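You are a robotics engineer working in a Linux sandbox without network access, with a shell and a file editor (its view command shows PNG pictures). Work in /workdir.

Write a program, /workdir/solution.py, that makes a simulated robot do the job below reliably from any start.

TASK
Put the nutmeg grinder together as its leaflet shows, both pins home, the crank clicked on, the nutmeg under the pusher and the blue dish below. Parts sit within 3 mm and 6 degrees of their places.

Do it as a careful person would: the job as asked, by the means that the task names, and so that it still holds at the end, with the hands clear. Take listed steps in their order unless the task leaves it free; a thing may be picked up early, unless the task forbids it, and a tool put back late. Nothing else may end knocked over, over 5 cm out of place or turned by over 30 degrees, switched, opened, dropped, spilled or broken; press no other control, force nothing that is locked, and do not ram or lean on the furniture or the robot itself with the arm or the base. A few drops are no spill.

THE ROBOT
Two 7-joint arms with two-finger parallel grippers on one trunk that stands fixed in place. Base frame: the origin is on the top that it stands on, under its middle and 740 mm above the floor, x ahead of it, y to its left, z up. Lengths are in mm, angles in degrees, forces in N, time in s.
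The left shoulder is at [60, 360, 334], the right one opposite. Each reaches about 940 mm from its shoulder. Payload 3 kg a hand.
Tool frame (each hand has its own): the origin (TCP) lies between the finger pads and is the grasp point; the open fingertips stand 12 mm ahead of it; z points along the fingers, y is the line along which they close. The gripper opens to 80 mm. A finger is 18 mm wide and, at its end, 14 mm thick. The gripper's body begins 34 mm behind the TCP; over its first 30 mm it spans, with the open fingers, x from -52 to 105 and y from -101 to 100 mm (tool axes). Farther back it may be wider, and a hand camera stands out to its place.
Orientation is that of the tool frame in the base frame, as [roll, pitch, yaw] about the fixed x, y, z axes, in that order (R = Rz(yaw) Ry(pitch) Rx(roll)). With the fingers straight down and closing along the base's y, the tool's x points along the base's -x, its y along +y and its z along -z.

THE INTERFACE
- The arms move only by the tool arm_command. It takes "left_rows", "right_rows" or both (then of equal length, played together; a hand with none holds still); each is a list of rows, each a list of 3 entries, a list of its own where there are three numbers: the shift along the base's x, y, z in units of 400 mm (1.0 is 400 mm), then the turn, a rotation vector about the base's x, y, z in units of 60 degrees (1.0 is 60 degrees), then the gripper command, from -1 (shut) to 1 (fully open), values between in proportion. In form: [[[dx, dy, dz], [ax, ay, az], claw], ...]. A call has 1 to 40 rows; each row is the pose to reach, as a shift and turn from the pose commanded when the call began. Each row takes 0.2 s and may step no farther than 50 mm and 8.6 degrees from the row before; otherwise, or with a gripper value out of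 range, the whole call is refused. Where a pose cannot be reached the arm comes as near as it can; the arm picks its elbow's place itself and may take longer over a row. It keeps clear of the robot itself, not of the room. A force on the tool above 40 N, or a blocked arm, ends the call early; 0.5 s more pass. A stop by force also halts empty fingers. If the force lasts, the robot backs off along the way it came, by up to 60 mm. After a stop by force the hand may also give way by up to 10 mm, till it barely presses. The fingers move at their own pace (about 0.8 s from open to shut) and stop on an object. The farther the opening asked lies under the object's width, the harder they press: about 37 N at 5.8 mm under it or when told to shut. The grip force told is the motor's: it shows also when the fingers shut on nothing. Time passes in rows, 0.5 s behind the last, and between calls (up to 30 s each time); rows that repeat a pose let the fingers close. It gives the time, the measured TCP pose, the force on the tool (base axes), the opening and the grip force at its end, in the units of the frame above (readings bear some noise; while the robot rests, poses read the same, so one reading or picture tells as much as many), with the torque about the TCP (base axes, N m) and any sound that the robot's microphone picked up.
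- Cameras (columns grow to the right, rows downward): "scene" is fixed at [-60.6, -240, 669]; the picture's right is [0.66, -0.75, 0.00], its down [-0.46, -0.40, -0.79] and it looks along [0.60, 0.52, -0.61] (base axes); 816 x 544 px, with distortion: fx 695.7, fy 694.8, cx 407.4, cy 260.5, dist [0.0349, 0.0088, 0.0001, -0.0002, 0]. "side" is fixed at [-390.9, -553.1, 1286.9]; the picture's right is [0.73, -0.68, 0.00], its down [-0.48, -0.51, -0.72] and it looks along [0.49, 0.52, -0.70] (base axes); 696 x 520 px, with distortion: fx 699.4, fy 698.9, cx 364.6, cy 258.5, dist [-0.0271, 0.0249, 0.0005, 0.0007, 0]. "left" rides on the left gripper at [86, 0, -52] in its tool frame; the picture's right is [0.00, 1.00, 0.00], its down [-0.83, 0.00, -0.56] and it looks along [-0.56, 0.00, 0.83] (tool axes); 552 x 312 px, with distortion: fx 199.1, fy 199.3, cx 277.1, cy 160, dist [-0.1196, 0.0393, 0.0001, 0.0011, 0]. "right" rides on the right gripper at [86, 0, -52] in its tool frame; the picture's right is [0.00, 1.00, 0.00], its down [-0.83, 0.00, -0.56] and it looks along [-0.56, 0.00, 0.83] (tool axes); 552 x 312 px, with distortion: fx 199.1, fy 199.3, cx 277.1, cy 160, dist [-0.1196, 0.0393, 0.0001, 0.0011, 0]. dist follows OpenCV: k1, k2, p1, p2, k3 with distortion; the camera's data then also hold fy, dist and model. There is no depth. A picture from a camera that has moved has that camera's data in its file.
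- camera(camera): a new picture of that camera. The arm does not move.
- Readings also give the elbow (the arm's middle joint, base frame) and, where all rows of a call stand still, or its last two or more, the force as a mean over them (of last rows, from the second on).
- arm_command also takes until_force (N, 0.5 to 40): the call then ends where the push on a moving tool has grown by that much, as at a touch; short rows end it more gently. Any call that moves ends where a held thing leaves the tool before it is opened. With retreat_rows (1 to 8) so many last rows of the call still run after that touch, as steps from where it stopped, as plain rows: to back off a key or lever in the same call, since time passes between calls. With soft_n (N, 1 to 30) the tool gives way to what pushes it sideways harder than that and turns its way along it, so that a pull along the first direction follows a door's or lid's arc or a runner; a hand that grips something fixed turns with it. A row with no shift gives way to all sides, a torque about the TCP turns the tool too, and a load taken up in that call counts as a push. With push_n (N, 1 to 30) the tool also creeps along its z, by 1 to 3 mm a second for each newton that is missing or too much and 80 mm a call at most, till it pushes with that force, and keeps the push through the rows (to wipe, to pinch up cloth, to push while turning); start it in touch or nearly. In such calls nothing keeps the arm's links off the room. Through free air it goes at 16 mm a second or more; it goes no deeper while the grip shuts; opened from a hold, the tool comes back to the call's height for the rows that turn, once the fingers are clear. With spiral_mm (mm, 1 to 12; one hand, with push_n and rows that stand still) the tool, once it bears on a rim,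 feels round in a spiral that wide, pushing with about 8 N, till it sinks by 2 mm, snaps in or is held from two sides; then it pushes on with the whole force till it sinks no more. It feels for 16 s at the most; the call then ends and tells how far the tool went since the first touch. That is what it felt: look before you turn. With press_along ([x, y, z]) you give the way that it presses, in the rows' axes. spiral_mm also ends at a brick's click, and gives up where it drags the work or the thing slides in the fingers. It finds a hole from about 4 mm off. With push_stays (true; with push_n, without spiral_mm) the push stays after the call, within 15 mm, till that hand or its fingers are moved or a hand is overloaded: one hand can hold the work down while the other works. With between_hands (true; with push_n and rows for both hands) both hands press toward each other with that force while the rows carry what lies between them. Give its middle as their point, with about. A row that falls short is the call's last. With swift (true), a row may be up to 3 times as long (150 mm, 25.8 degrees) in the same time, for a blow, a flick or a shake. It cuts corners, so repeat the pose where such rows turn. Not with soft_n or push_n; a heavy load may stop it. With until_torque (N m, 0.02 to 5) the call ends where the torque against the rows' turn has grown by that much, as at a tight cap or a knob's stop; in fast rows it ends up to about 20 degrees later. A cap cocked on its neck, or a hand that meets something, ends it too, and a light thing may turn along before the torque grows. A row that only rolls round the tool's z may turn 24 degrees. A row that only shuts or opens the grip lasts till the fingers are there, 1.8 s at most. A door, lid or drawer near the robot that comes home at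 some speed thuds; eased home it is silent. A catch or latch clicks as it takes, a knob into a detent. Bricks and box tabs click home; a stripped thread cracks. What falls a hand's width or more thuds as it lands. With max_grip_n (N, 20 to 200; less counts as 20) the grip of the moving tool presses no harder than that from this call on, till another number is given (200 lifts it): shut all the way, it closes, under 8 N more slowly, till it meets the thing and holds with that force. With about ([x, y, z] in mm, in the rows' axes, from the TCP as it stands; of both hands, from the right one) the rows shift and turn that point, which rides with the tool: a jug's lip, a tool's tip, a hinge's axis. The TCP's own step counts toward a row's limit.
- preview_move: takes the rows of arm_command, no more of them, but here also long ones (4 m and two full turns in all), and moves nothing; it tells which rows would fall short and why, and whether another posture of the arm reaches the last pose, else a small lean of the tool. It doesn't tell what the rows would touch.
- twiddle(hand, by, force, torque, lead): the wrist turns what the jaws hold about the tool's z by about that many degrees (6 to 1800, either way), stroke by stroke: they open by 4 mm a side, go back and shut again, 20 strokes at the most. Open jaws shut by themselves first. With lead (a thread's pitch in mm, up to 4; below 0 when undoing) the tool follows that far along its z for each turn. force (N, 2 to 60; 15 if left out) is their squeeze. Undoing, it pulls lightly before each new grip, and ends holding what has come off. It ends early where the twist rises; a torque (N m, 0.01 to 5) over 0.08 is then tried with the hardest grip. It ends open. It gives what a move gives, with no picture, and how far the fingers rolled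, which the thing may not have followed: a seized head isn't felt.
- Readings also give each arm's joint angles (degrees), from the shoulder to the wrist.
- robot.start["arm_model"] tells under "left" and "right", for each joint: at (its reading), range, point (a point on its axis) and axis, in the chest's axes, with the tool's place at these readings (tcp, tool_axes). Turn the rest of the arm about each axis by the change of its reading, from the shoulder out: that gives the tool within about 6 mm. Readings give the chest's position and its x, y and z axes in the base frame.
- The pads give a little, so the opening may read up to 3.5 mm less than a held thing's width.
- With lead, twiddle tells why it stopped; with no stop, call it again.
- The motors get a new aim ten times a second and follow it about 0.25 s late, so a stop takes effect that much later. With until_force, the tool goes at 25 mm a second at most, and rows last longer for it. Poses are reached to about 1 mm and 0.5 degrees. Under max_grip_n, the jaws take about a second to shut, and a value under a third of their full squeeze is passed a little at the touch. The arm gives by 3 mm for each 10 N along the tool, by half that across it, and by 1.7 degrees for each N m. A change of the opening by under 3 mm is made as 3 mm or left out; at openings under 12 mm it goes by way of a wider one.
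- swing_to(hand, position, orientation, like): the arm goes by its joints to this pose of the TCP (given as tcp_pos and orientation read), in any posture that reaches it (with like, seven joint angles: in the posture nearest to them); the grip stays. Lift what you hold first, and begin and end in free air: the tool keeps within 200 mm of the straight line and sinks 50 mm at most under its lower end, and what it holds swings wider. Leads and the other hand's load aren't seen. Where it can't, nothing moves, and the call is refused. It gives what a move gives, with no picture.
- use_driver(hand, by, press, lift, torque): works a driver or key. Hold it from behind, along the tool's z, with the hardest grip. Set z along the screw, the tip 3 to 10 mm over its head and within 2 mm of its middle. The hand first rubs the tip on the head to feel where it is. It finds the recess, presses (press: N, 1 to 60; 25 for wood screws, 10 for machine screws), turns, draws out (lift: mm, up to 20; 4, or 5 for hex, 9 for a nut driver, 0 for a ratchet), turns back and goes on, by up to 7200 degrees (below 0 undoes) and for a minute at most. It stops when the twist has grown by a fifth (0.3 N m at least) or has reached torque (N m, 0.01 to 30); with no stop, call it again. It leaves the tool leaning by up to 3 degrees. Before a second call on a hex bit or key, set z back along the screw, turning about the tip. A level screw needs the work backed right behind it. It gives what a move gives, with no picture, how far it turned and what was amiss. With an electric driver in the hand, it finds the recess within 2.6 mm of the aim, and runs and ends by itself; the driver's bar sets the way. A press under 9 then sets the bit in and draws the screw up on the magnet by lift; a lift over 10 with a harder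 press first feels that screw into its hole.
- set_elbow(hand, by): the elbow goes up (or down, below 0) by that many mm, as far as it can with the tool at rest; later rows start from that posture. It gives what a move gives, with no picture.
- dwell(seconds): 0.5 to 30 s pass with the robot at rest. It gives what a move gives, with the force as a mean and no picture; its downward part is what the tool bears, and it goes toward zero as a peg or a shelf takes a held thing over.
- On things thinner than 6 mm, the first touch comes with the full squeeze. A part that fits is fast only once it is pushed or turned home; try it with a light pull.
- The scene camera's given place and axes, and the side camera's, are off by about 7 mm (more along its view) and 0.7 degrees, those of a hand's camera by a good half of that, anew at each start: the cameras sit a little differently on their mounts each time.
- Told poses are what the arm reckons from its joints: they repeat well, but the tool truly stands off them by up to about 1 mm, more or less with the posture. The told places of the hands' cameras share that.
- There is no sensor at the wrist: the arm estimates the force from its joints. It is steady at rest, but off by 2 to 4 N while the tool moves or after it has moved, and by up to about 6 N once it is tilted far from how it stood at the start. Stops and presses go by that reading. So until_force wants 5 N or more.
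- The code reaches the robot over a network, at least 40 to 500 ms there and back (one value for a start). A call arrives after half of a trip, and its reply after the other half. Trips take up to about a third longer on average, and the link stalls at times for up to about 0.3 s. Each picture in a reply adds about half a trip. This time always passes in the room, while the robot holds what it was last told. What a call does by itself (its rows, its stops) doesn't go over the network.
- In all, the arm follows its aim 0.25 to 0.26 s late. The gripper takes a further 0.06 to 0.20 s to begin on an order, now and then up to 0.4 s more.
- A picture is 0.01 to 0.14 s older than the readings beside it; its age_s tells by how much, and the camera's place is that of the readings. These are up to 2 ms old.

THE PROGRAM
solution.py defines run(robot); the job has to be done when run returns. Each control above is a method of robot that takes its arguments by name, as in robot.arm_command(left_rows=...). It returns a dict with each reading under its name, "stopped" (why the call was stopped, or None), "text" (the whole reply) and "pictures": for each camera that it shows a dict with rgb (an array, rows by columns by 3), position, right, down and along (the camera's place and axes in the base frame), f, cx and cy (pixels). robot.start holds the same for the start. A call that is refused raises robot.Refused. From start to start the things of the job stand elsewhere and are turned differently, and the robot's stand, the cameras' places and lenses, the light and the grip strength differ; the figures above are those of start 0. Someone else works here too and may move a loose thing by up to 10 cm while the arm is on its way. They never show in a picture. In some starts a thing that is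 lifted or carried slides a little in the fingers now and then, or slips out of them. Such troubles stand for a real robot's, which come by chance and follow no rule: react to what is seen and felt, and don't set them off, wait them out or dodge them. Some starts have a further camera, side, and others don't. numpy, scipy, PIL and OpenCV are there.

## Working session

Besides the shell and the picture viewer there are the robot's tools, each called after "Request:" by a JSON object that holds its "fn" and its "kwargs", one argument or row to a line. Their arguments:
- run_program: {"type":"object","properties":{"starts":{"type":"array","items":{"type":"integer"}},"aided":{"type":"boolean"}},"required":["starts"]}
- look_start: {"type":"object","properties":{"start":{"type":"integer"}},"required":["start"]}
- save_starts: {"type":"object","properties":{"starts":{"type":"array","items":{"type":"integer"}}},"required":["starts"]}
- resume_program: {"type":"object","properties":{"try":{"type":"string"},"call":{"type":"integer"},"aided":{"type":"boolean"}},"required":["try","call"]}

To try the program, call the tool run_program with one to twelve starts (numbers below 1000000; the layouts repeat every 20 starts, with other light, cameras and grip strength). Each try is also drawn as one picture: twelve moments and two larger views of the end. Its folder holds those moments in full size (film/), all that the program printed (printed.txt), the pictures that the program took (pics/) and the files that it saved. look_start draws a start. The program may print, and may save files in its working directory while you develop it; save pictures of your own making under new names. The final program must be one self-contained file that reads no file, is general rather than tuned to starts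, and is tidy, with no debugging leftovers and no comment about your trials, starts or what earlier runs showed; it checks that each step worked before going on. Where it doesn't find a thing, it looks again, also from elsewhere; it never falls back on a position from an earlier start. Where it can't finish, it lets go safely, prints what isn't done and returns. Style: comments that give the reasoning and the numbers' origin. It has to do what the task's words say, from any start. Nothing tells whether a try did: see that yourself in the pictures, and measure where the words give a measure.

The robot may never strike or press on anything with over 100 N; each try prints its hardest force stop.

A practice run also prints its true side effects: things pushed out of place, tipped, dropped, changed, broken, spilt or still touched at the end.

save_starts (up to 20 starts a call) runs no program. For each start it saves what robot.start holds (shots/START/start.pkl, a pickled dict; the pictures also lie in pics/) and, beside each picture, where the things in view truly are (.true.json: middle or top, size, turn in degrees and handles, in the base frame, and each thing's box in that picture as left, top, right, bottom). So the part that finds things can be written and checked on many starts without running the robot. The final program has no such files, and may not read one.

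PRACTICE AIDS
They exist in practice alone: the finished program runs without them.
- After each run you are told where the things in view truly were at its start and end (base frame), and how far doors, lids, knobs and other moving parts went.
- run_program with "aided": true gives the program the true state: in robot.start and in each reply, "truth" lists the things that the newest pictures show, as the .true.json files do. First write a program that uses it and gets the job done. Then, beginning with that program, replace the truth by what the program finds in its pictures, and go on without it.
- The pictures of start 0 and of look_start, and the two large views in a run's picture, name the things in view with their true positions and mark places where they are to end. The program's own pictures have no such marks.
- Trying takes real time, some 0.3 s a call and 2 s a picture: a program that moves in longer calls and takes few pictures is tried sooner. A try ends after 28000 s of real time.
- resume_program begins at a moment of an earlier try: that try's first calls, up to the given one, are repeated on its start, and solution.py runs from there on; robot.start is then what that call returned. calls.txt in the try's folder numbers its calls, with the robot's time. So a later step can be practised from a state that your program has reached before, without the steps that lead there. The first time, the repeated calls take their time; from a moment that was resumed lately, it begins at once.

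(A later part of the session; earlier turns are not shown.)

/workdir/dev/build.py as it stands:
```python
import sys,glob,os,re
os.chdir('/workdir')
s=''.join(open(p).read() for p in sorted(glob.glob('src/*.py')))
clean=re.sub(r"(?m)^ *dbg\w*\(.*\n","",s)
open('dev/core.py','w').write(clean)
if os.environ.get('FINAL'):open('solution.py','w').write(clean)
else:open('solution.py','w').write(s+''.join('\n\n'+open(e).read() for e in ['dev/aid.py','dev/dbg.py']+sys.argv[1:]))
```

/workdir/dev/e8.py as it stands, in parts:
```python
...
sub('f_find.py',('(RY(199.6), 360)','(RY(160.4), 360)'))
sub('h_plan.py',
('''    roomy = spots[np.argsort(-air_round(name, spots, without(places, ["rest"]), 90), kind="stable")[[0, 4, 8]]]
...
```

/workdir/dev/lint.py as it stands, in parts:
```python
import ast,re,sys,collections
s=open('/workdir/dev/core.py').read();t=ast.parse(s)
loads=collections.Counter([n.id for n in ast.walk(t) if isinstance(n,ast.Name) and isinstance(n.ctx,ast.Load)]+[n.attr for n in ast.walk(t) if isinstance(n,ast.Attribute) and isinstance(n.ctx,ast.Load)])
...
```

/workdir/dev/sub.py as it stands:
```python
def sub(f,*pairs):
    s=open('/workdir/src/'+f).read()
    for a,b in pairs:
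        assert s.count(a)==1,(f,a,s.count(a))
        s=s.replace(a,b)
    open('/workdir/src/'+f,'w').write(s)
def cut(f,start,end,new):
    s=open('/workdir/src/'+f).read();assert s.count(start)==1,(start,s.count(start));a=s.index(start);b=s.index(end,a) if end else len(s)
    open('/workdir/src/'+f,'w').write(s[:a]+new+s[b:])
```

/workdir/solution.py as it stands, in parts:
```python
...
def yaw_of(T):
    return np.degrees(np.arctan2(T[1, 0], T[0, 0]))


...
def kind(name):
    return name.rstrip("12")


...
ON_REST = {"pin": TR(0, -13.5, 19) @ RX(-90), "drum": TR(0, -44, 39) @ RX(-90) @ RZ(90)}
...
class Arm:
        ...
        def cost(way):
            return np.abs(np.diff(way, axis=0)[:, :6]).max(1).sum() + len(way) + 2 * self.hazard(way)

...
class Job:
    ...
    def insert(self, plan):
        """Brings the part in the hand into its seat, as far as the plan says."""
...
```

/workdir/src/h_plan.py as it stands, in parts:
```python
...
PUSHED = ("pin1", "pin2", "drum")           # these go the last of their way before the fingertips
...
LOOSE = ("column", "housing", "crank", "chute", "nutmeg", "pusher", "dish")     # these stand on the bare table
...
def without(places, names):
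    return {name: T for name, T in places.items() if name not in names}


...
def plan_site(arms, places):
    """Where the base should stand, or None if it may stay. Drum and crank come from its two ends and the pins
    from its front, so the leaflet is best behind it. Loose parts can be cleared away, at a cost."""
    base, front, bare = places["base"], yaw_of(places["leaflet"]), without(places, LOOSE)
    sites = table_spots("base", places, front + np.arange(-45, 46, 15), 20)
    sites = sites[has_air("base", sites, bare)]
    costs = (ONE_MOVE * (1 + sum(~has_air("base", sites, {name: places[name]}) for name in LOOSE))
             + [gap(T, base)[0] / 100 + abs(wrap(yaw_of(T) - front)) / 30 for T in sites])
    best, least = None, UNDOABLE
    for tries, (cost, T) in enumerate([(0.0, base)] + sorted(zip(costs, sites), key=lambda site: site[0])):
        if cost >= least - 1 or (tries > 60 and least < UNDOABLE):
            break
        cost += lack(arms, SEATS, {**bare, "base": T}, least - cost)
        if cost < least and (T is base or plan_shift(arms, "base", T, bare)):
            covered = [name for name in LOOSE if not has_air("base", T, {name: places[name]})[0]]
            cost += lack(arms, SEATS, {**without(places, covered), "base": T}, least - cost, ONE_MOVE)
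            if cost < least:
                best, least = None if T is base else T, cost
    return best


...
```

```bash
cd /workdir; cp bak/final_079.py solution.py; python3 - <<'E'
import sys; sys.path.insert(0,'/workdir/dev')
from sub import *
sub('h_plan.py',
('''    from its front, so the leaflet is best behind it. Loose parts can be cleared away, at a cost."""
    base, front, bare = places["base"], yaw_of(places["leaflet"]), without(places, LOOSE)
''','''    from its front, so the leaflet is best behind it. Parts off the rest can be cleared away, at a cost."""
    loose = [*LOOSE, *(name for name in PUSHED if abs(places[name][2, 3] - ON_REST[kind(name)][2, 3]) > 0.5)]
    base, front, bare = places["base"], yaw_of(places["leaflet"]), without(places, loose)
'''),
('''{name: places[name]}) for name in LOOSE))
''','''{name: places[name]}) for name in loose))
'''),
('''covered = [name for name in LOOSE if''','''covered = [name for name in loose if'''))
E
export OMP_NUM_THREADS=1 OPENBLAS_NUM_THREADS=1; FINAL=1 python3 dev/build.py; cp solution.py bak/final_081.py; cp bak/final_079.py solution.py; python3 dev/lint.py; cat dev/state.py | head -40; sed -n 1,25p dev/t90.py; sed -n '/^def plan_step/,/^def /p' src/h_plan.py | head -40
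```

```text
unused def run
undefined set()
2648 lines; >120: 0 >130: 0
STATE=pickle.loads(bytes.fromhex('8004955c370000000000007d94288c036a6f62947d94288c06706c61636573947d94288c0462617365948c166e756d70792e5f636f72652e6d756c74696172726179948c0c5f7265636f6e7374727563749493948c056e756d7079948c076e6461727261799493944b0085944301629487945294284b014b044b04869468098c0564747970659493948c02663894898887945294284b038c013c944e4e4e4affffffff4affffffff4b00749462894380d520ddde8f89ef3f62efdd47e1afc53ff72aa15a6f2c313ef36a970f0f937a4065efdd47e1afc5bfd520ddde8f89ef3f8eb080a6d47047be557208ca467c77400542cc2150de38beef46bed3a0a5453ef7ffffffffffef3fcfeac14a6b2ea0be000000000000000000000000000000000000000000000000000000000000f03f947494628c0464697368946808680b4b008594680d87945294284b014b044b0486946815894380000000000000f03fd2aae6ebc9bebc3dde8c64fbcb0d14bed1a82892a77e844009c487d8c9bebcbd000000000000f03f07d43368ebe80e3e03454f751a837540204966fbcb0d143e1e532f68ebe80ebe000000000000f03f000000806574473e000000000000000000000000000000000000000000000000000000000000f03f947494628c056368757465946808680b4b008594680d87945294284b014b044b04869468158943809ad044eae8deef3fe2fc282d83fcb63f8dcfac2a9d45d93d2ebd4b9bbcfb7e40e2fc282d83fcb6bf9ad044eae8deef3fdbf80f239f73d4bd7327ce4f0edb6e40963ed61d9701dbbd8c5b802a9019d23d000000000000f03f00000000d064083e000000000000000000000000000000000000000000000000000000000000f03f947494628c076c6561666c6574946808680b4b008594680d87945294284b014b044b0486946815894380fc7a5511fbffef3f9db1e9db59c4613fad5a0a8c14bafa3d0e2ed02273087b409db1e9db59c461bffc7a5511fbffef3fb2188ebae716d13d292cada952987d40a77e982bb1b7fabd7089117f4052d1bd000000000000f03f000000009465493e000000000000000000000000000000000000000000000000000000000000f03f947494628c056372616e6b946808680b4b008594680d87945294284b014b044b048694681589438080a7e868b3a9edbf232069a9fc879c3f835dffbd6df1d73ffe982d4c87467840e89319343c68d6bfab1ff246e8cfd23feafc3faae975ecbfe846dd91ad517d40b9edf417613fc1bfc2e4f255c892eebfe97df1905ad0d0bfbc987c2ae9f63240000000000000000000000000000000000000000000000000000000000000f03f947494628c07686f7573696e67946808680b4b008594680d87945294284b014b044b0486946815894380efc24243da88ef3fd73accd0f1b9c53f63496578bbb3803f18439ba76b677840b29bbb07aebbc5bf15d77e95e388ef3f9245f0cea3d4793f534875efcfdb7740b3d19183b7887cbfac9e7ead6a207fbfa65e4c8e90ffef3fc0bbfcfeccf05140000000000000000000000000000000000000000000000000000000000000f03f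947494628c0470696e31946808680b4b008594680d87945294284b014b044b04869468158943802fa116a2bb8bef3fa28e8472070d633ff9fbf6f7997cc53f766b79164e3b7840dc9a42dc147dc5bfc4c46c5f3240923f55e3823d6a8aef3f77a0470bc96f764083381c7672ed46bfabe01036adfeefbf6f4574cc3a64923fac02bd4c51723c40000000000000000000000000000000000000000000000000000000000000f03f947494628c0470696e32946808680b4b008594680d87945294284b014b044b04869468158943808a0afef21b7cef3f5704718e0dd89cbf927f4de71697c63fd83835405336784015637bd63192c6bf5d15eca88ca07f3f655698fe617fef3fdd379eb9be78764001db1d3b5ac99dbf65c66a5181fcefbfeb8ec510c48b653f20a12c1fa78e5440000000000000000000000000000000000000000000000000000000000000f03f947494628c046472756d946808680b4b008594680d87945294284b014b044b0486946815894380b1c8faa0bbf08dbf012f276a2c0ac6bf2ecefd91c284efbf3a8a409438047b400754d886413d76bfe5bd21376485efbf0e861278410dc63f4c348ad5516c77404b4c70f700ffefbf9d42efb3471c803fd6ccc131de938b3f63fd6a27f9ff5e40000000000000000000000000000000000000000000000000000000000000f03f947494628c06636f6c756d6e946808680b4b008594680d87945294284b014b044b0486946815894380f7642611e672ef3f5e5cb68d51a6c73f357d10095f286f3f1a0a2221a37b7840f527e53318a6c7bf77f62495f372ef3fea4a3b874f0961bf48c05c915dd07740ea65a9236ce270bf0f9797be02f9553f5accd04becffef3f491b961b56133040000000000000000000000000000000000000000000000000000000000000f03f947494628c06707573686572946808680b4b008594680d87945294284b014b044b04869468158943806ee349c0a1d5e33f096e690d921ce9bf264688ccda94023e0cc72e9878098140146e690d921ce93f6fe349c0a1d5e33fa2f4a682ac9006be561cfdc555777140050697d0f6c2e83dd24382776d910c3efeffffffffffef3f00000080ca1a6dbe000000000000000000000000000000000000000000000000000000000000f03f947494628c066e75746d6567946808680b4b008594680d87945294284b014b044b0486946815894380000000000000f03f2a03500cc1e68e3d442dd91c4ca2a0bddc73c2b832a074402f4f4f0cc1e68ebd000000000000f03f6a5ee14516a4853ddc8a7329b95c71402b42d91c4ca2a03d675de04516a485bd000000000000f03f000000e8bf2776be000000000000000000000000000000000000000000000000000000000000f03f947494628c0472657374946808680b4b008594680d87945294284b014b044b04869468158943806a22290586feef3fb3d52f14da70933f22defd2689b230be23f552235d2b7c40b5d52f14da7093bf7122290586feef3f1791c8649bdcf0bd7ac7c483e4fc6340e97e14b3a4ac303e6b2c944646eef53d000000000000f03f0000004834178a3e000000000000000000000000000000000000000000000000000000000000f03f94749462758c056275696c74945d942868056852683d683668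44684b658c046c6f7374948f948c056661696e74948f948c057472696573944b028c07636c69636b656494898c0563616c6c73944db601758c0461726d73945d94287d94288c0468616e64948c046c656674948c056d6f756e74947d94288c03666978946808680b4b008594680d87945294284b014b068594681589433061bcd8d1d31cf1bfaca1f0fc97910e40f2e29661073a1d40815faa02279085bfee6989a3d89fdf3fce6f69a29974d4bf947494628c046b657074946808680b4b008594680d87945294284b014b068594681589433061bcd8d1d31cf1bfaca1f0fc97910e40f2e29661073a1d40815faa02279085bfee6989a3d89fdf3fce6f69a29974d4bf947494628c06776569676874946808680b4b008594680d87945294284b014b064b068694681589422001000001b21d0d80f24b40605770c2791acbbf61a8fbade12dc23f81283be250130dc0830d273210686b407d2640e8a5a444c08e5170c2791acbbf358bafa8cccf4a403363f26d08baf4bfd2e1ef0551c46ac04513e3ae883f0ac0532ef7953503efbfe69bfbade12dc23f0a68f26d08baf4bfbc25fd52c2404440c5f6f2d1bb183e40c0ff7dd4e7f62340bc16d283f5cbf9bfde253be250130dc017e2ef0551c46ac0c0f6f2d1bb183e408b9b3b8aa5409a40feed6ac38b744840ab209f88af943040020d273210686b40451ae3ae883f0ac02efb7dd4e7f6234024ed6ac38b74484059d6a9dd6ca59a4025697f8b42bc60c0d22540e8a5a444c07cf0f6953503efbf2511d283f5cbf9bf481c9f88af943040576a7f8b42bc60c0ecbe36241d388040947494628c0861745f6669727374946808680b4b008594680d87945294284b014b064b0686946815894220010000000000000000b03f000000000000000000000000000000000000000000000000000000000000000000000000000000000000000000000000000000000000b03f000000000000000000000000000000000000000000000000000000000000000000000000000000000000000000000000000000000000903f000000000000000000000000000000000000000000000000000000000000000000000000000000000000000000000000000000000000104000000000000000000000000000000000000000000000000000000000000000000000000000000000000000000000000000000000000010400000000000000000000000000000000000000000000000000000000000000000000000000000000000000000000000000000000000001040947494628c0973686172706e657373945d942868068c067363616c617294939468128c02663494898887945294284b0368164e4e4e4affffffff4affffffff4b007494624304fcfdd53f9486945294689d68a04304bbb3d33f9486945294689d68a04304f5ecce3f9486945294689d68a043043657da3f9486945294689d68a04304734edc3f9486945294689d68a04304643add3f9486945294689d68a043046a3edb3f9486945294689d68a04304abdfe03f9486945294689d68a043046b3cd63f9486945294689d68a043044861e03f9486945294689d68a043044936db3f9486945294689d68a04304d286e23f9486945294689d68a04304813cd63f9486945294689d68a043042957d23f948694529468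9d68a04304e0a0cf3f9486945294689d68a04304bcf1d73f9486945294689d68a04304f863dd3f9486945294689d68a04304acf4dd3f9486945294689d68a0430465cbd23f9486945294689d68a04304ef44df3f9486945294689d68a043049009d93f9486945294689d68a04304eab8d73f9486945294689d68a043040bedce3f9486945294689d68a043043caed03f9486945294689d68a0430468fdea3f9486945294689d68a043048cbf01409486945294689d68a0430413e401409486945294689d68a04304016803409486945294689d68a0430434ea04409486945294689d68a04304373502409486945294689d68a043044679d93f9486945294689d68a04304f256dc3f9486945294689d68a04304976adb3f9486945294689d68a043042947d83f9486945294689d68a04304a98cd13f9486945294689d68a043041ef7d23f9486945294689d68a04304f54dd43f9486945294689d68a04304e29dda3f9486945294689d68a04304e01edf3f9486945294689d68a04304e134e53f9486945294689d68a043041030d73f9486945294689d68a04304b4b4d63f9486945294689d68a043049da7d43f9486945294689d68a04304cc88da3f9486945294689d68a043049c86d83f9486945294689d68a04304f533da3f9486945294689d68a043047335d93f9486945294689d68a04304870ae03f9486945294689d68a0430479b3dc3f9486945294689d68a0430460f1e23f9486945294689d68a0430459fce83f9486945294689d68a043048d9cdd3f9486945294689d68a0430436e7da3f9486945294689d68a04304c9a7dd3f9486945294689d68a043040e72dc3f9486945294689d68a04304c93fda3f9486945294689d68a04304758dd23f9486945294689d68a0430467b7f63f9486945294689d68a043045ca802409486945294689d68a04304378de63f9486945294689d68a043044a05e63f9486945294689d68a043043085eb3f9486945294689d68a043045e9bfa3f9486945294689d68a043049bcffd3f9486945294689d68a043044a02fe3f9486945294689d68a043045c37e53f9486945294689d68a043041be201409486945294689d68a043042a9dd73f9486945294689d68a04304b66bce3f9486945294689d68a0430428e4cd3f9486945294689d68a04304c9bcd73f9486945294689d68a04304f5f7dc3f9486945294689d68a04304e531de3f9486945294689d68a04304fd5cfe3f9486945294689d68a043041062e03f9486945294689d68a043043740e33f948694529465758c076f70656e696e67944740540000000000008c046c6f6164944e8c0467726970946808680b4b008594680d87945294284b014b044b0486946815894380470746894f6de2bf078d085a1e9d483f7042fc9d7229ea3fc36d8ca725a62ec00734facf891877bf81f380e3d4ffefbf64fecd13290269bf802047726741cc3ff1d2e38f4a29ea3f2789d5722c157abf432ce1973f6de23fef1dad21401821c0000000000000000000000000000000000000000000000000000000000000f03f947494628c0574616b656e946808680b4b008594680d87945294284b014b044b04869468158943807f41952e2272e2bfee91607cd2a0603fdcfcd1c50726ea3f6041b41eb4242ec0368c0613d05d77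bf1d0d3c63dbffefbf3d4b384b403c59bf00ec60c01cf0cb3fe907764ce325ea3f1c5d8b94f7ba76bfa70b7f5c2572e23fe061f1d5019721c0000000000000000000000000000000000000000000000000000000000000f03f947494628c0a68656c645f7769647468944740464000000000008c06736f75726365946808680b4b008594680d87945294284b014b044b04869468158943807019e8c8999b1bbe685f056df1fc97bf631a7b7ec0fdefbf6edc5c3d7c518140d6a7361ed414cd3d661a7b7ec0fdefbf6a5f056df1fc973fbb7a2189f7d26340faffffffffffefbf4d3bb9d971c1b0bd24e12f7b1c9f1b3ea56a93fdff7f4340000000000000000000000000000000000000000000000000000000000000f03f947494628c056d61726b73946808680b4b008594680d87945294284b014b5c4b02869468158942c00500009913789ecaf56b40933f8f28722073408657234659d574409064bf863a1b7340a6d7c629a5d76b40eccc15ca2e477240a69624712f556c40f5ff9c8cb68e7240a157e6b6680f6d403c3f39f893c4724066652a7b94d56d40a76c884e16047340d82b4cd5f9e973408ce42dad8cfc7240d4fb0811ef4c74405ffc81e101c2724064f7b47a98a97440cdb91e64f88c7240f0ee18d410e1744081354553054172402fb40819e30f6c406098a6a96ab66c4028354b67a90b6c40de9f08fbddf26b407aee40681e286c40e16ffb48d62d6b406f5822ab94f76b402931c50c2fa26940cfcdf1080e076c404f7dd040c8da68407f2d7fd92efa6b4090f4fbbdf0126840790b12b477f96b408f653316844a6740112d1c9bb9f46b40d0d4b025b881664089480f1d6ff46b40b5d1b149acb86540b01b1e9aa4ef6b40c4b8390082ef6440f9242252a0f16b40bf3f32a5652664408df78e06c2f26b406dee4418765d6340d49685ea34eb6b40032079bbc194624028876e3bbb0b6c407e2fffa4efcc6140dcf7cb722c5e6c402b180077ab9c714019683519f5646c403ca6add617e0714047c7853130ba6c400e02f374dd1c72407e0dc1bd69256d40cd7a6441c45b72408a09d0c54cba6d4082c1207d6194724059fb8c029b6d6e40cc2595b0d2ca7240e67893bc49436f40cc8c1e296ff87240487b1d98611a704012d2e91d881c734028d8a77aba3c7240f9f64f7817377340efe141508abd72406608bf13f0187340ac9e407b5a3373404ba1a5230cf3724027bbdd81009b7340fc60d68ed5c472400684094b83f273400191d8e1e98f72404614eaef003c74401f97b5a0fe587240a32af9336772744014a770b2901b7240ae096dc3839674405946188dd5da714051eaf84312b674402d15c12caf646a405e4ad9097eaa7440339e5d1e0f9f6940d1b4642d22b87440938d57463ad968409bb16b5560ad74401f12a3595a12684055e302ae2db77440c913b552464b6740aceebb590dbe74404ab070ccbe836640df8a625120bb7440669e6ad6e9bb65409329f5fb1abb7440f65e08f700f46440142b8ddcb1b97440f332160e242c64402e00fb9653b9744001a1ccd9736463409a80923d3db97440c280b328129d62407eefe2debdb47440f1d87c8d34d661400cdf766456216c40f29772771c6361400887f0dfde376c404eca8600173a61402aec2c829e406e409044710d64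e960408a99cdaf3c1d6f4056b29a2bbfcf6040fff9437e7b0c704059c13a6b8fbc6040927d602f2d967040c364eab145ac6040aca01d9e48277140e414552188aa60402c2954806eba71400838bb525dac60402c0c46c9754a72401d9f39a00aab6040b5979f2dd0d17240e35364f542c1604050b77a24b94c73405d11860760d160402b6bbe2e13b77340eef561146aef6040a4a8bc4de80f74402075e265b80361407fc47d06b38a7440799882bbf8226140ce0a15651ea574400efacb1037546140b8380634b9ad74407e6f92bb906c614055fa68a0df57704062d06a31b4a15740d60ba42a5c857240b9546ce36fc95f40409a38725785724028c4d567a26a5e40f45d3c5b3c7f72406be17342900d5d402a7e5196957f72402092a1d02fb25b40c8489e5f4e7b7240fc479826da585a404c4228cc937c7240092594bc7f0159409d65c5f0cf7f7240265a4a9451ac5740e5e04951db5470402147e4c1b5bb5640c028f1c082767040e35d25e0f4355640db494491d46c7040fcaef3017b5256407c2a7642aa9c7040aa4b99a96ff555402f98b30827e2704016290af605a555409c3572809a377140c3e0fcc9be855540ce9a1ecd54917140d63cea4b589f5540b6e9bb17f72a7240d1406502cdef554083da36ec5b5672402ba620c01d5e5640c77330cc1e4b7240a444270b6e425640667a07a4fa777240f6b3e1d55cbf5640e06d65f8693e7140d75594693baf544061f7e7494f897140db948782f4bd54406b31e23a06cf7140096b06315fe8544015db2f82a80772405b9dba1926335540f922470856257240015aef74e6b65540947494626808680b4b008594680d87945294284b014b5c4b02869468158942c005000043b8109b6aa3ebbf407979ddd720e03f9d23a5482e57ec3fa6f3c3cf35b8dd3f4a0e84ec5eeeeabfbbc36a1d8948e13f9d1fd6c0fe26e7bf7e27b4d90c17e63f8cbd23c98e30e3bf095b9eb2949be93f9e89405c4d9fdebfdb4e0ae26919ec3fed606e10e602e03f39114346ceb4eb3f00ec1090abfae33f9390353f24ffe83f6effda9f63fee73f910afe1c532ce53f25bac07b8ab8eb3ff5306f5cdbf8df3fc0025ff7fafeef3f8acce8e4f12790bfc437087532ffef3f9c8cad773eac8cbf666a0cb364ffef3fbf7a7b8868ec88bf62b83564b6ffef3f6a0b3bf5af2881bf5ae0af9fd4ffef3fe63a6ddf17587abf165abd26ebffef3f1ad70a969b4372bfb409df9ff9ffef3f1dd2bb58253364bff726f1c7ffffef3fafa4d6fbd9f23dbfec845970fdffef3f44829f170c9b593febf5977df2ffef3f1443406f70676d3f2f1e3ee6deffef3f799498965e03773f8d5351b2c2ffef3f7768633381517f3f542617fb9dffef3f1e527661facc833ffc994beb70ffef3f9b875b9441ec873f02d85fe84d88efbf1cea9b4010cdc53fef0c4ced256dedbf8c991d388f25d93f501236c74225eabf87f52ce24073e23f9025e4409255e6bfe81ac7cdb4eae63f724a2d42ea70e2bf2883180ee926ea3f89c64a2e665dddbf2bc466c5ce6eec3f4ff520ed3e3ed6bf840442395301ee3fc5742c478cfacebf887a1cbb750cef3fb00ca1cb97e5c33fcf15ef756c9cef3fdb2b6efe7384d03fa0623f8779eaee3f0b4018993368d73fdc9d664e73c8ed3f3d749211cdb3de3fb9ca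b6bbd113ec3f92b42643df33e33f4b3f1b8a1899e93f38cd5d86ab29e73f23a613cf3e14e63f85ae70f791f4ea3f62f30d58dc3ee13f4449ecc58b0eee3f90b0cea164f6d53f44c8a72861ffef3fce22aa25ba34893f19c16a488cffef3fdc1914da9a83853f66494338b1ffef3f3591f3da60c0813fedf3447bcfffef3ffebac2dfa6dc7b3fe9416eade6ffef3f6c2b54f9e720743fbc99b281f6ffef3faaba4c0f26a6683f4dda4ac0feffef3f71347ce75ee1513ffa775745ffffef3fc6afa12b16534bbfcf02dbfff7ffef3f5c67f522d1a066bf73dc10f1e8ffef3feb8f204d243573bf267a212cd2ffef3fd92ec7cf0a147bbf999333d6b3ffef3f6bd8f291437481bf54168cf2602eea3fe92ee85d4e66e23f5e65a3196ab6dd3f438727c9a657ec3f0e4e3f67ad15bc3fd1dd12d08dceef3faecc2be60613b43fc6a3ec66c6e6ef3ffe4478b6dcbdaa3f27c25695d1f4ef3f694217651ea89d3f3534794b90fcef3febaf542635677d3f58e217f7c9ffef3f5fc575e9121c8dbfbb5e6b252cffef3fbd2b9ac0548ca2bfbcf6f6689ffaef3fd64584e9c8b9aebf4cd461503cf1ef3f7efe6d6f834eb6bf148fdc69d7e0ef3f2d1d5bf23bbdbebf95a01bbdbac4ef3ff0da1b9b5de5c4bfc57302421a92ef3f4ac7865a2d04d5bf5077efeeb739ee3f092e321a63f6e0bf263fbe996722eb3f008d0166ba93edbff41df4d7e46dd83f041785c796ffef3f92293ec2e183843f81b2d82cf5ffef3f17055c6422526abf5eca4268f1ffef3f11f3c9406f8f6ebf395bdc25edffef3ffafc8dbe185e71bf82826c6fe8ffef3fb505d316d86a73bffd4b4750e3ffef3ff506647d7e6c75bf3efb66d5ddffef3fef8d6098766177bf620d850dd8ffef3f9ff03275094879bfb80b16f463fbee3ffd662746b603d03f1be90c3cc4dee63f6967f602cc61e63f4ca23bd34239e43fc16a6fd29bcce83faa6624a6ae55d73f298a5f2515cced3fb1969d9bd156c83f6f26f7c4896aef3fced04fca1794ac3f8a8c12883af3ef3fc7aa1e464e7ab1bfefbd52bde2ecef3fbd3ae27376bdd8bff36447ec2c83ed3ff249f93bc55ee5bfca55039980d1e73ff1a250a8b9efe63f4eea3bba6a50e6bf4d0471d50a96efbf5dbbdc9d3d85c43f5515ba98884ead3fa6fa42a291f2ef3fa3baf9dc32e4b1bf3f4b4e18f8ebef3f2d80dd61cbd4cabf69da03e3ff49ef3fdc54932fec1dd9bfedac384fc76eed3f8cefc80ca665e5bf40011df952cbe73f9474946286948c04736c696494898c06646172696e6794473ffccccccccccccd8c0773776976656c73944b0085948c0673776976656c944b008c077061726b696e67946808680b4b008594680d87945294284b014b044b04869468158943800e6a8598a256823c3950cfa26f83e8bf1c163c52b791e43f0000000000c08240000000000000f0bf075c143326a6913c075c143326a6a13c0000000000007940b41d15513531a3bc1c163c52b791e4bf3950cfa26f83e8bf0000000000008440000000000000000000000000000000000000000000000000000000000000f03f947494628c067061726b6564946808680b4b008594680d87945294284b014b0785946815894338c20a7b26cb3414c0cb73af0c1b1136c00000000000000080276faaede1f05b408e3c5771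10d61040e76475738d3e49408d19c80d63dc5440947494628c06626172726564945d94757d9428687a8c05726967687494687c7d9428687e6808680b4b008594680d87945294284b014b0685946815894330a4bd3bb11ccb0140476d1e6ba04d0ec0922abc6da67524407f308d1d5779cc3f32f9f9f2fd04acbfbb1314828ee3b5bf9474946268856808680b4b008594680d87945294284b014b0685946815894330a4bd3bb11ccb0140476d1e6ba04d0ec0922abc6da67524407f308d1d5779cc3f32f9f9f2fd04acbfbb1314828ee3b5bf94749462688c6808680b4b008594680d87945294284b014b064b06869468158942200100009d44a964e5a23d409c5cdfabbb41c2bf58295c3dd37ef33ffac8860c15c6f13f85a6ae729a405440dd93c18567f21240c471dfabbb41c2bf102a3d3ad38f3d40c2a1b1b3d0d0f63f9148856f4f7c53c0e666dccb496ffebf211399b5c97ae6bfc1295c3dd37ef33f94a3b1b3d0d0f63f70b6fee0f4e23d403a460829d272db3f354b93d204a00040d15a21e78f9fe2bf9cd0860c15c6f13f6248856f4f7c53c0682c0829d272db3f90ca51b406c18240f0c9093cfe9107c0ac4ef653a4fc2b4081a6ae729a4054404a67dccb496ffebf395293d204a0004026ca093cfe9107c0810c3fe7f49681407614fa7e720c57400b91c18567f21240730799b5c97ae6bf8d5621e78f9fe2bf9b57f653a4fc2b409913fa7e720c5740987fe71f0b6376409474946268936808680b4b008594680d87945294284b014b064b0686946815894220010000000000000000b03f000000000000000000000000000000000000000000000000000000000000000000000000000000000000000000000000000000000000b03f000000000000000000000000000000000000000000000000000000000000000000000000000000000000000000000000000000000000903f00000000000000000000000000000000000000000000000000000000000000000000000000000000000000000000000000000000000010400000000000000000000000000000000000000000000000000000000000000000000000000000000000000000000000000000000000001040000000000000000000000000000000000000000000000000000000000000000000000000000000000000000000000000000000000000104094749462689a5d9428689d68a043040c49e93f9486945294689d68a04304362fe93f9486945294689d68a04304cfabf93f9486945294689d68a0430478f6de3f9486945294689d68a04304b307d33f9486945294689d68a043049b5cd73f948694529465756a860100004700000000000000006a870100004e6a880100006808680b4b008594680d87945294284b014b044b04869468158943809d7a86fcd0a381bf76c1a985a9885cbfd52dc606afffefbf1527496a839021c007a78d26b2ffef3f92475507e16c2c3f77ce3f6705a481bf03fd4a60daf24bc09e706782f4632e3f5bce31c5fcffefbff20e086d8e805c3f6405ef0f3d070a40000000000000000000000000000000000000000000000000000000000000f03f947494626a8f0100006808680b4b008594680d87945294284b014b044b048694681589438069c46508c1967ebfe614efb870985cbf4ad63053c2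ffefbf5023e0403bfa21c0fb96de84c5ffef3fd00e03a38cf6023ec8a01b16c4967ebf2a08611d7efa4bc02c49d750ef55eb3eaf684ccefcffefbfc1f178753c985c3fc4f65b6af0ec0840000000000000000000000000000000000000000000000000000000000000f03f947494626a9601000047403a3333333333336a970100006808680b4b008594680d87945294284b014b044b0486946815894380aa83b45e1f4cb5bf68b3e5b6f14a033e95a1bf299ae3ef3f092251081ec46e4096a1bf299ae3ef3fc3eec36e17cc043ea883b45e1f4cb53f979d9eaea1cf60400dd3e039c01e03beffffffffffffef3fdd2722cdbff404be910a8b0300002c40000000000000000000000000000000000000000000000000000000000000f03f947494626a9e0100006808680b4b008594680d87945294284b014b404b028694681589420004000030f98f3549d66640f8d99f4221027140d1dd12b36b71664058f77bfe515b7140c61f9f2feeeb6540c7665f8e22b37140729323156f5165404d6e6361460b7240ae03a3d3718864407e4c7a0d224d72407d3da5bf09b863404861b32d788772409f5fc2e80ddc62402db7edbc5daa724093b59e3cbd066240db8723e141b6724049893603734461409a5e570ba9b472403552c9eb5aa260403e2d7e51db9572409bc8fa6f6a6760406bb32df645a672408c099253aabf604057e676d45ac472408fc6b281290e6140c4f278ec18e5724051b1284078566140b28b8c57b8067340d2296c1f1c9d6140d203d44de62673403e91460b521c60409502c366fe6b724008131aaa5a815f406755304c832d72402a442b9c281f5f40e3e16f0778e07140a2e80fb8b8395f409a40fae24f8a71407042241178815f4089cf25d609307140005a650ffb036040ed665b14e6d370401e986561576760406f166759a97a7040bd1b297cb6e5604066905fbc2b287040f0d33a0ab079614011ca571158bf6f402063aa82a31a6240a82dcdc375436f40e91421900dc262400b9c91db49dc6e408333f92f186f6340a9107166d4926e407db48962fc1a644030cd5cbcf2666e4065829c7cb7bf6440b34e826459526e40dc197ad8715a65401bdd8c435a5a6e40d3df8f2fd8e5654035a8cf3bd8806e4049dc6b8698606640af999f0cbebd6e406dd8fd6e5fc066400d476447631a6f40461b71400b0167407f2f0bdce7766f40cac8836336406740e4be1b0a7abd6f4027e3a788bd0e6740fac797e2ea886f40130226e9a12e67409c35c5f6120a7040a1cc46535e35674053a25b04d65670408c155f394a136740010c0882c8a97040b22b00dc690372405794822b342c7240c6b254fedeea71404615a732834b72404a3e6f83269f6e406b9a8239440572404626ec29677f65409651491371b07140c994689eca436840b088276ba8b96f40253ce0b647cd7140d7d220986b557240ea8578e8dd6870407021de705764724074919402741070408fb72b83f6497240c241fa548b6f6f40a59c261d0047724048d910925bbe6e406f8b100826477240b0c646e215106f409c62b455eb526d403a596059ceb56f40e9609e9715c16c4028646f69f13d704056ea47da2b1e6c40aa984284b6297240581bd40e3fa56c40a1724d95d7647240c4fab116a5176d40ec299d8c4f8172404d79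9be660406d40281704e8b46a6e401dd76d58c6086e40832520634089724048efb9c00eb86d40477384267dd27240f6de04bc392071409f79401f8d466e404c22696b27517140f337664fec196e40559498be371571405c57646f054b724065a8748de9df7140792f85f994b96f409bf4cde686fd714069276d7682466f407501db4b25ca714001bc8e3d3ae06e403c287cda968d7140947494626808680b4b008594680d87945294284b014b404b0286946815894200040000c408e1fa1216edbf6d805f4fc4aedabfe4dc4c5b1ca2eabf315733a62bbde1bf5b270daf7ec8e7bf2f5baf10cb68e5bf5ca929e79f95e4bfa8ac55842780e8bfeb0e536b78fee0bfb78ea056581debbf171a8575b2c2d9bfa97a1d23174bedbfd81d33664a04d0bf414e87cf50fbeebfab448b3f444eb0bf0b53dda55defefbff2b4907b1d76c53fe027bd07088cefbf612162507c28dc3fc9b9b99383bcecbf15402591d9c9e5bfed1d185eb46fe73f2356f9b8a6c3e5bfd2d02e1c7675e73f95a13e2088bde5bf4b2dee0e227be73f7b39572087b7e5bfbe266ab2af80e73f1e591e45abb1e5bf130e2f3d1886e73f627891b911b9e63ffcbe0f8b1088e6bf87e09a12f1f2ec3f9cbd30edeb45dbbff977217d6bb1ef3f0445f1b7bfafc1bf444befa29ed1ef3f451e9046e133bb3f50533dc3068bee3f2c244b846817d33f0b91b4334799ec3f048f730e94b6dc3f578a0c34e14dea3f0ea97c3e2939e23f31096b7ab2c3e73f00ada2401e6ee53ff889d2d1c2fce43f13b705410928e83fbfbf96f4e9eee13fc7f5b257b780ea3f66720dae2910dd3ff81933cc9e82ec3fdae0ca82745ed53f06759dace029ee3f0b4e96a66d14c93fa9ba89463661ef3fa05af28efa84a23fbeb4cfaba3faef3fe316bfa558f5c2bf95f98e8aa5a5ef3f2511c74ee4aed6bf3eff619236eced3f514762505936e2bf59a7abbdd34fea3f11276743fc76e8bf1d081cca84a0e43f3cf35c019d88ecbfa32ed69299f8dc3f25dc9bbe9e82ecbf3a2761e32910dd3f7454b9ca2d13edbfb339078460bbda3f13afd0360882efbff7717911525cc63f40a2f49348f4efbfec5ae897aa5fabbf1dcbb40105f9eebf78cd12f60316d0bfe9951ea48bd3efbf678728192ca2babf3620460384d3efbf3c726f6673a4babfffbf5f2aacc79c3f7996b58cc3fcefbf454b306743caed3f0728c06ff75ed73fa59d82f660dea8bf4679a0bc54f6ef3feb1a48a0b6c66b3fa587eaf1f3ffefbf1bbca0848dd4913f8f118e0ec2feefbf23fcf969465f953f8077402e37feefbf38014eb9dedd983f01b59a8e95fdefbf9e4f311a8b4c9c3f56968603dffcefbf03c1375b131ee8bf9cd053433408e5bf8752d69e021be33ff558063aacabe93f42005d5eac2cd73f2d67225d14d4ed3fba4cf40cc9efe3bf7851618ed307e93f80cdfe82a435e7bf81d5428da807e63f6aee8de31a33e7bfa552c5a6540ae63fac9b9bea29abe93f0fc770b0b11be33fc1ef8929aa70eabf132b81fb8b06e23ff953cc822367edbfe4b217a29d41d9bf5db23c57dbc9eabf2f16db17ec80e13f1689ac7fa2f6ed3fcf2934aa9977d6bf8418a1d30980e7bf1658759d3ab8e5bfd8e40d26d8e9df3ff99fd247ddbcebbfe7471b62714fe83f8d2d79a910cfe4bfd1d1c078205ae8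3f6540b4d78ec2e4bf9474946286946aac010000896aad010000473ffccccccccccccd6aae0100006aaf0100006ab00100004b006ab10100006808680b4b008594680d87945294284b014b044b0486946815894380000000000000f0bf0000000000000000075c143326a6a13c0000000000c07c400000000000000000000000000000f03f000000000000000000000000004070c0075c143326a6a1bc0000000000000000000000000000f0bf0000000000007440000000000000000000000000000000000000000000000000000000000000f03f947494626ab80100006808680b4b008594680d87945294284b014b0785946815894338a70568ae111a2c408467d9afc6c236c00000000000000000f811854e6a0862409555bb6c0de9673febead31cba3f4d408494598a35172c40947494626abf0100005d9475658c0171945d94286808680b4b008594680d87945294284b014b0785946815894338000000000000144066666666666626c09a9999999999384033333333338361406666666666e633400000000000805440cdcccccccc4c3340947494626808680b4b008594680d87945294284b014b07859468158943383333333333332b409a999999999936c09a9999999999d93f0000000000006240333333333333d33f9a99999999594d400000000000002c4094749462658c056d6f64656c947d94288c046c656674947d94288c026174945d942847c031bae147ae147b47c0333ae147ae147b473fdc28f5c28f5c294740620c7ae147ae14473f9eb851eb851eb847404b59999999999a47c03175c28f5c28f6658c0572616e6765945d94285d942847c064800000000000474064800000000000655d942847c058c00000000000474058c00000000000655d942847c064800000000000474064800000000000655d9428474018000000000000474065c00000000000655d942847c064800000000000474064800000000000655d942847c040800000000000474066600000000000655d942847c06a20000000000047405dc0000000000065658c05706f696e74945d94285d942847404e000000000000474076800000000000470000000000000000655d942847404e000000000000474076800000000000470000000000000000655d942847c0438ccccccccccd47407484cccccccccd474072a66666666666655d9428474041a66666666666474075f6666666666647407459999999999a655d9428474077c3333333333347407cb666666666664740657ccccccccccd655d9428474077c3333333333347407cb666666666664740657ccccccccccd655d942847407d06666666666647407e5e666666666647405046666666666665658c0461786973945d94285d942847000000000000000047000000000000000047bff0000000000000655d942847bfd37ced916872b0473fee7ae147ae147b470000000000000000655d9428473fd413a92a305532473fb9ad42c3c9eecc47bfee36e2eb1c432d655d942847bfd30be0ded288ce473fee8ce703afb7e9473f647ae147ae147b655d942847bfe8f694467381d847bfcf525460aa64c3473fe26dc5d6388659655d942847bfd30f27bb2fec57473fee8c154c985f07473f613404ea4a8c15655d942847bf5bda5119ce075f47bf66f0068db8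bac7473ff000000000000065658c06736c69646573945d942889898989898989658c03746370945d942847407d09999999999a47407e61999999999a47c041733333333333658c09746f6f6c5f61786573945d94285d942847bff0000000000000473f62d77318fc504847bf5bda5119ce075f655d9428473f62d77318fc5048473ff0000000000000473f66f0068db8bac7655d9428473f5bda5119ce075f473f66f0068db8bac747bff00000000000006565758c057269676874947d94286a2d0200005d94284740435ae147ae147b47403980000000000047401351eb851eb8524740566147ae147ae147c002b851eb851eb847405048f5c28f5c294740460b851eb851ec656a2f0200005d94285d942847c064800000000000474064800000000000655d942847c058c00000000000474058c00000000000655d942847c064800000000000474064800000000000655d9428474018000000000000474065c00000000000655d942847c064800000000000474064800000000000655d942847c040800000000000474066600000000000655d942847c06a20000000000047405dc0000000000065656a380200005d94285d942847404e00000000000047c076800000000000470000000000000000655d942847404e00000000000047c076800000000000470000000000000000655d9428474064c6666666666647c0712e6666666666474071d33333333333655d942847406b76666666666647c06be3333333333347406f3ccccccccccd655d942847407f14cccccccccd47404466666666666647406459999999999a655d942847407f14cccccccccd47404466666666666647406459999999999a655d942847408184000000000047405973333333333347404bd9999999999a65656a410200005d94285d9428470000000000000000470000000000000000473ff0000000000000655d942847bfe40346dc5d6388473fe8f837b4a2339c470000000000000000655d9428473fd5810624dd2f1b473fd13c36113404ea473fece219652bd3c3655d942847bfe5d70a3d70a3d7473fe75c28f5c28f5c473fa295e9e1b089a0655d9428473fe4dc5d63886595473fe42c3c9eecbfb147bfdaf837b4a2339c655d942847bfe640b780346dc6473fe6fec56d5cfaad47bf4a36e2eb1c432d655d942847bf2a36e2eb1c432d47bf554c985f06f69447bff000000000000065656a4a0200005d942889898989898989656a4c0200005d94284740818400000000004740596ccccccccccd47c046266666666666656a4e0200005d94285d942847bff0000000000000473f3a36e2eb1c432d473f2a36e2eb1c432d655d9428473f3a36e2eb1c432d473ff000000000000047bf554c985f06f694655d942847bf2a36e2eb1c432d47bf554c985f06f69447bff000000000000065657575752e'))
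< truncated lines 5-35 >
...aximum(.6*P[:,2],5)).sum(0)[1:]@np.linalg.norm(np.diff(P,axis=0),axis=1)
def plan_step(arms, name, places, enough=np.inf):
    """The best plan for one of the leaflet's steps, or None. The first arm, which stands in front of the
    work, is preferred."""
    best, goals = None, goals_for(name, places)
    for arm, cost in zip(arms, (0, 3)):
        pushes = plan_pushes(arm.other, "drum", places, 0) if name == "crank" else None
        for some in [goals] if pushes is None else [[goal] for goal in goals if pushes]:
            if best and (best.worth >= GOOD - cost - some[0].cost or best.margin >= enough):
                break
            plan = plan_move(arm, name, places, some, enough)
            if plan and pushes:
                T = plan.goal.pose @ plan.grasp
                plan = with_push(plan, backstop(arm, arm.chain.solve([T, shifted(T, entry(plan.goal))])[0], pushes))
            best = best_of([best, plan and plan._replace(worth=plan.worth - cost)])
    if best and name in PUSHED:
        pushes = [push for arm in arms for push in plan_pushes(arm, name, places, best.goal.short + 2)]
        return with_push(best, best_of(pushes))
    return best


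LOOSE = ("column", "housing", "crank", "chute", "nutmeg", "pusher", "dish")     # these stand on the bare table
HARDEST_FIRST = ("pin1", "pin2", "dish", "crank", "drum", "housing", "column", "chute", "pusher", "nutmeg")
UNDOABLE, ONE_MOVE = 50.0, 4.0      # what it costs if a step can't be done, and to move a part once more


def without(places, names):
```

```bash
cd /workdir; ls; ls bak | tail -20; wc bak/final_081.py solution.py; diff bak/final_079.py bak/final_081.py
```

```text
bak
dev
pics
runs
shots
solution.py
src
start0
final_054.py
final_074.py
final_079.py
final_081.py
src_042
src_046
src_051
src_056
src_057
src_058
src_061
src_068
src_073
src_076
src_079
  2647  19294 141374 bak/final_081.py
  2618  19059 139621 solution.py
  5265  38353 280995 total
10c10
< from itertools import islice
---
> from itertools import islice, product
473,475c473
<         self.fix = np.zeros(6)
<         self.kept = np.zeros(6)
<         self.weight = self.at_first = np.diag(1 / np.array([mm, mm, 2 * mm, degrees, degrees, degrees]) ** 2)
---
>         self.at_first = np.diag(1 / np.array([mm, mm, 2 * mm, degrees, degrees, degrees]) ** 2)
476a475,480
>         self.suppose(np.zeros(3))
> 
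>     def suppose(self, shift):
>         """Starts anew from the guess that it sits so far off its told place."""
>         self.fix, self.weight = np.r_[shift, np.zeros(3)], self.at_first
>         self.kept = self.fix.copy()
931,935c935,942
<     """The rest is wood on wood and shows badly, but at first the pins and the drum lie on it: their middles
<     at (-65, -15), (-15, -15) and (60, 0)."""
<     pins = (apply(places["pin1"], [0, 0, 13.5]) + apply(places["pin2"], [0, 0, 13.5])) / 2
<     x, y, _ = apply(places["drum"], [0, 0, 44])
<     return TR(x, y, 0) @ RZ(np.degrees(np.arctan2(y - pins[1], x - pins[0]) - np.arctan2(15, 100))) @ TR(-60, 0, 0)
---
>     """The rest is wood on wood and shows badly, but at first the pins and the drum lie on it. Each of them suggests
>     a pose for it, a pin one for each fork. As one may have been moved, only those that agree count."""
>     spots = {"pin": (TR(-65, -15, 0), TR(-15, -15, 0)), "drum": (TR(60, 0, 0) @ RZ(90),)}
>     guesses = [places[name] @ inv(spot @ ON_REST[kind(name)])
>                for name in ("drum", "pin1", "pin2") for spot in spots[kind(name)]]
>     agreeing = [[S for S in guesses if np.less(gap(S, T), (15, 8)).all()] for T in guesses]
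>     T = np.mean(max(agreeing, key=len), 0)
>     return TR(*T[:2, 3], 0) @ RZ(yaw_of(T))
1687,1688c1694,1696
<     from its front, so the leaflet is best behind it. Loose parts can be cleared away, at a cost."""
<     base, front, bare = places["base"], yaw_of(places["leaflet"]), without(places, LOOSE)
---
>     from its front, so the leaflet is best behind it. Parts off the rest can be cleared away, at a cost."""
>     loose = [*LOOSE, *(name for name in PUSHED if abs(places[name][2, 3] - ON_REST[kind(name)][2, 3]) > 0.5)]
>     base, front, bare = places["base"], yaw_of(places["leaflet"]), without(places, loose)
1691c1699
<     costs = (ONE_MOVE * (1 + sum(~has_air("base", sites, {name: places[name]}) for name in LOOSE))
---
>     costs = (ONE_MOVE * (1 + sum(~has_air("base", sites, {name: places[name]}) for name in loose))
1699c1707
<             covered = [name for name in LOOSE if not has_air("base", T, {name: places[name]})[0]]
---
>             covered = [name for name in loose if not has_air("base", T, {name: places[name]})[0]]
1921a1930,1961
>         return {name: body.score for name, body in bodies.items()}
> 
>     def find_laid_out(self, names, slices, least):
>         """Notes those of the things that show as they were laid out. Base and leaflet are too big to be mistaken."""
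>         for name in names:
>             bodies = [] if name in self.places else candidates(name, slices, self.places, first_pose(name))
>             if bodies and bodies[0].score > (least if name in SEATS else min(least, LIKELY)):
>                 self.places[name] = bodies[0].T
> 
>     def find_mount(self, views):
>         """Things of a clear colour are found though the camera is unsure, and tell how it sits. One that sits far off
>         leads a fit to wrong edges, so it is also tried up to twice its usual errors away, till two things fit well or
>         one very well. Tells whether they did."""
>         for shift in sorted(product((0, -8, 8), (0, -8, 8), (0, -12, 12)), key=lambda shift: np.hypot(*shift[:2])):
>             self.left.mount.suppose(shift)
>             self.find_laid_out(("base", "dish", "chute"), Slices(views, *TABLE, 3.5), ABSENT)
>             good = {name: score for name, score in self.calibrate(views, (10, 10, 6, 6, 3)).items() if score > SURE}
>             self.places = {name: self.places[name] for name in good if sum(good.values()) > SURE + 0.1}
>             if self.places:
>                 return True
>         return False
> 
>     def find_others(self, views, aside):
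>         slices = Slices(views, *TABLE, 1.5)
>         self.find_laid_out(LYING, slices, SURE)
>         self.calibrate(views, (6, 3))
>         # The hand goes down for a closer look only when it knows where the leaflet stands. What the first round has
>         # missed may have been moved, and lie any way.
>         for fallen, name in product((False, True)[:1 + bool(aside)], SEATS if "leaflet" in self.places else ()):
>             if name not in self.places:
>                 bodies = candidates(name, slices, self.places, (flat_poses if fallen else first_pose)(name))
>                 self.locate(name, bodies, dict(self.places), aside, fallen)
1929,1941c1969,1970
<             # Things of a clear colour are found though the camera is unsure; they tell how it sits.
<             for names, slack in ((("base", "dish", "chute"), 3.5), (LYING, 1.5)):
<                 slices = Slices(views, *TABLE, slack)
<                 for name in names:
<                     bodies = [] if name in self.places else candidates(name, slices, self.places, first_pose(name))
<                     if bodies and bodies[0].score > (SURE if name in SEATS else LIKELY):
<                         self.places[name] = bodies[0].T
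<                 if self.places:
<                     self.calibrate(views, (6, 3))
<             # The hand goes down for a closer look only when it knows where the leaflet stands.
<             for name in SEATS if "leaflet" in self.places else ():
<                 if name not in self.places:
<                     self.locate(name, candidates(name, slices, self.places, first_pose(name)), dict(self.places), aside)
---
>             if self.places or self.find_mount(views):
>                 self.find_others(views, aside)
2009c2038
<     def locate(self, name, bodies, known, aside):
---
>     def locate(self, name, bodies, known, aside, fallen=True):
2012c2041
<         before, tried, fallen = dict(self.places), [], name in self.lost
---
>         before, tried = dict(self.places), []
2014c2043
<         if fallen:
---
>         if name in self.lost:
```

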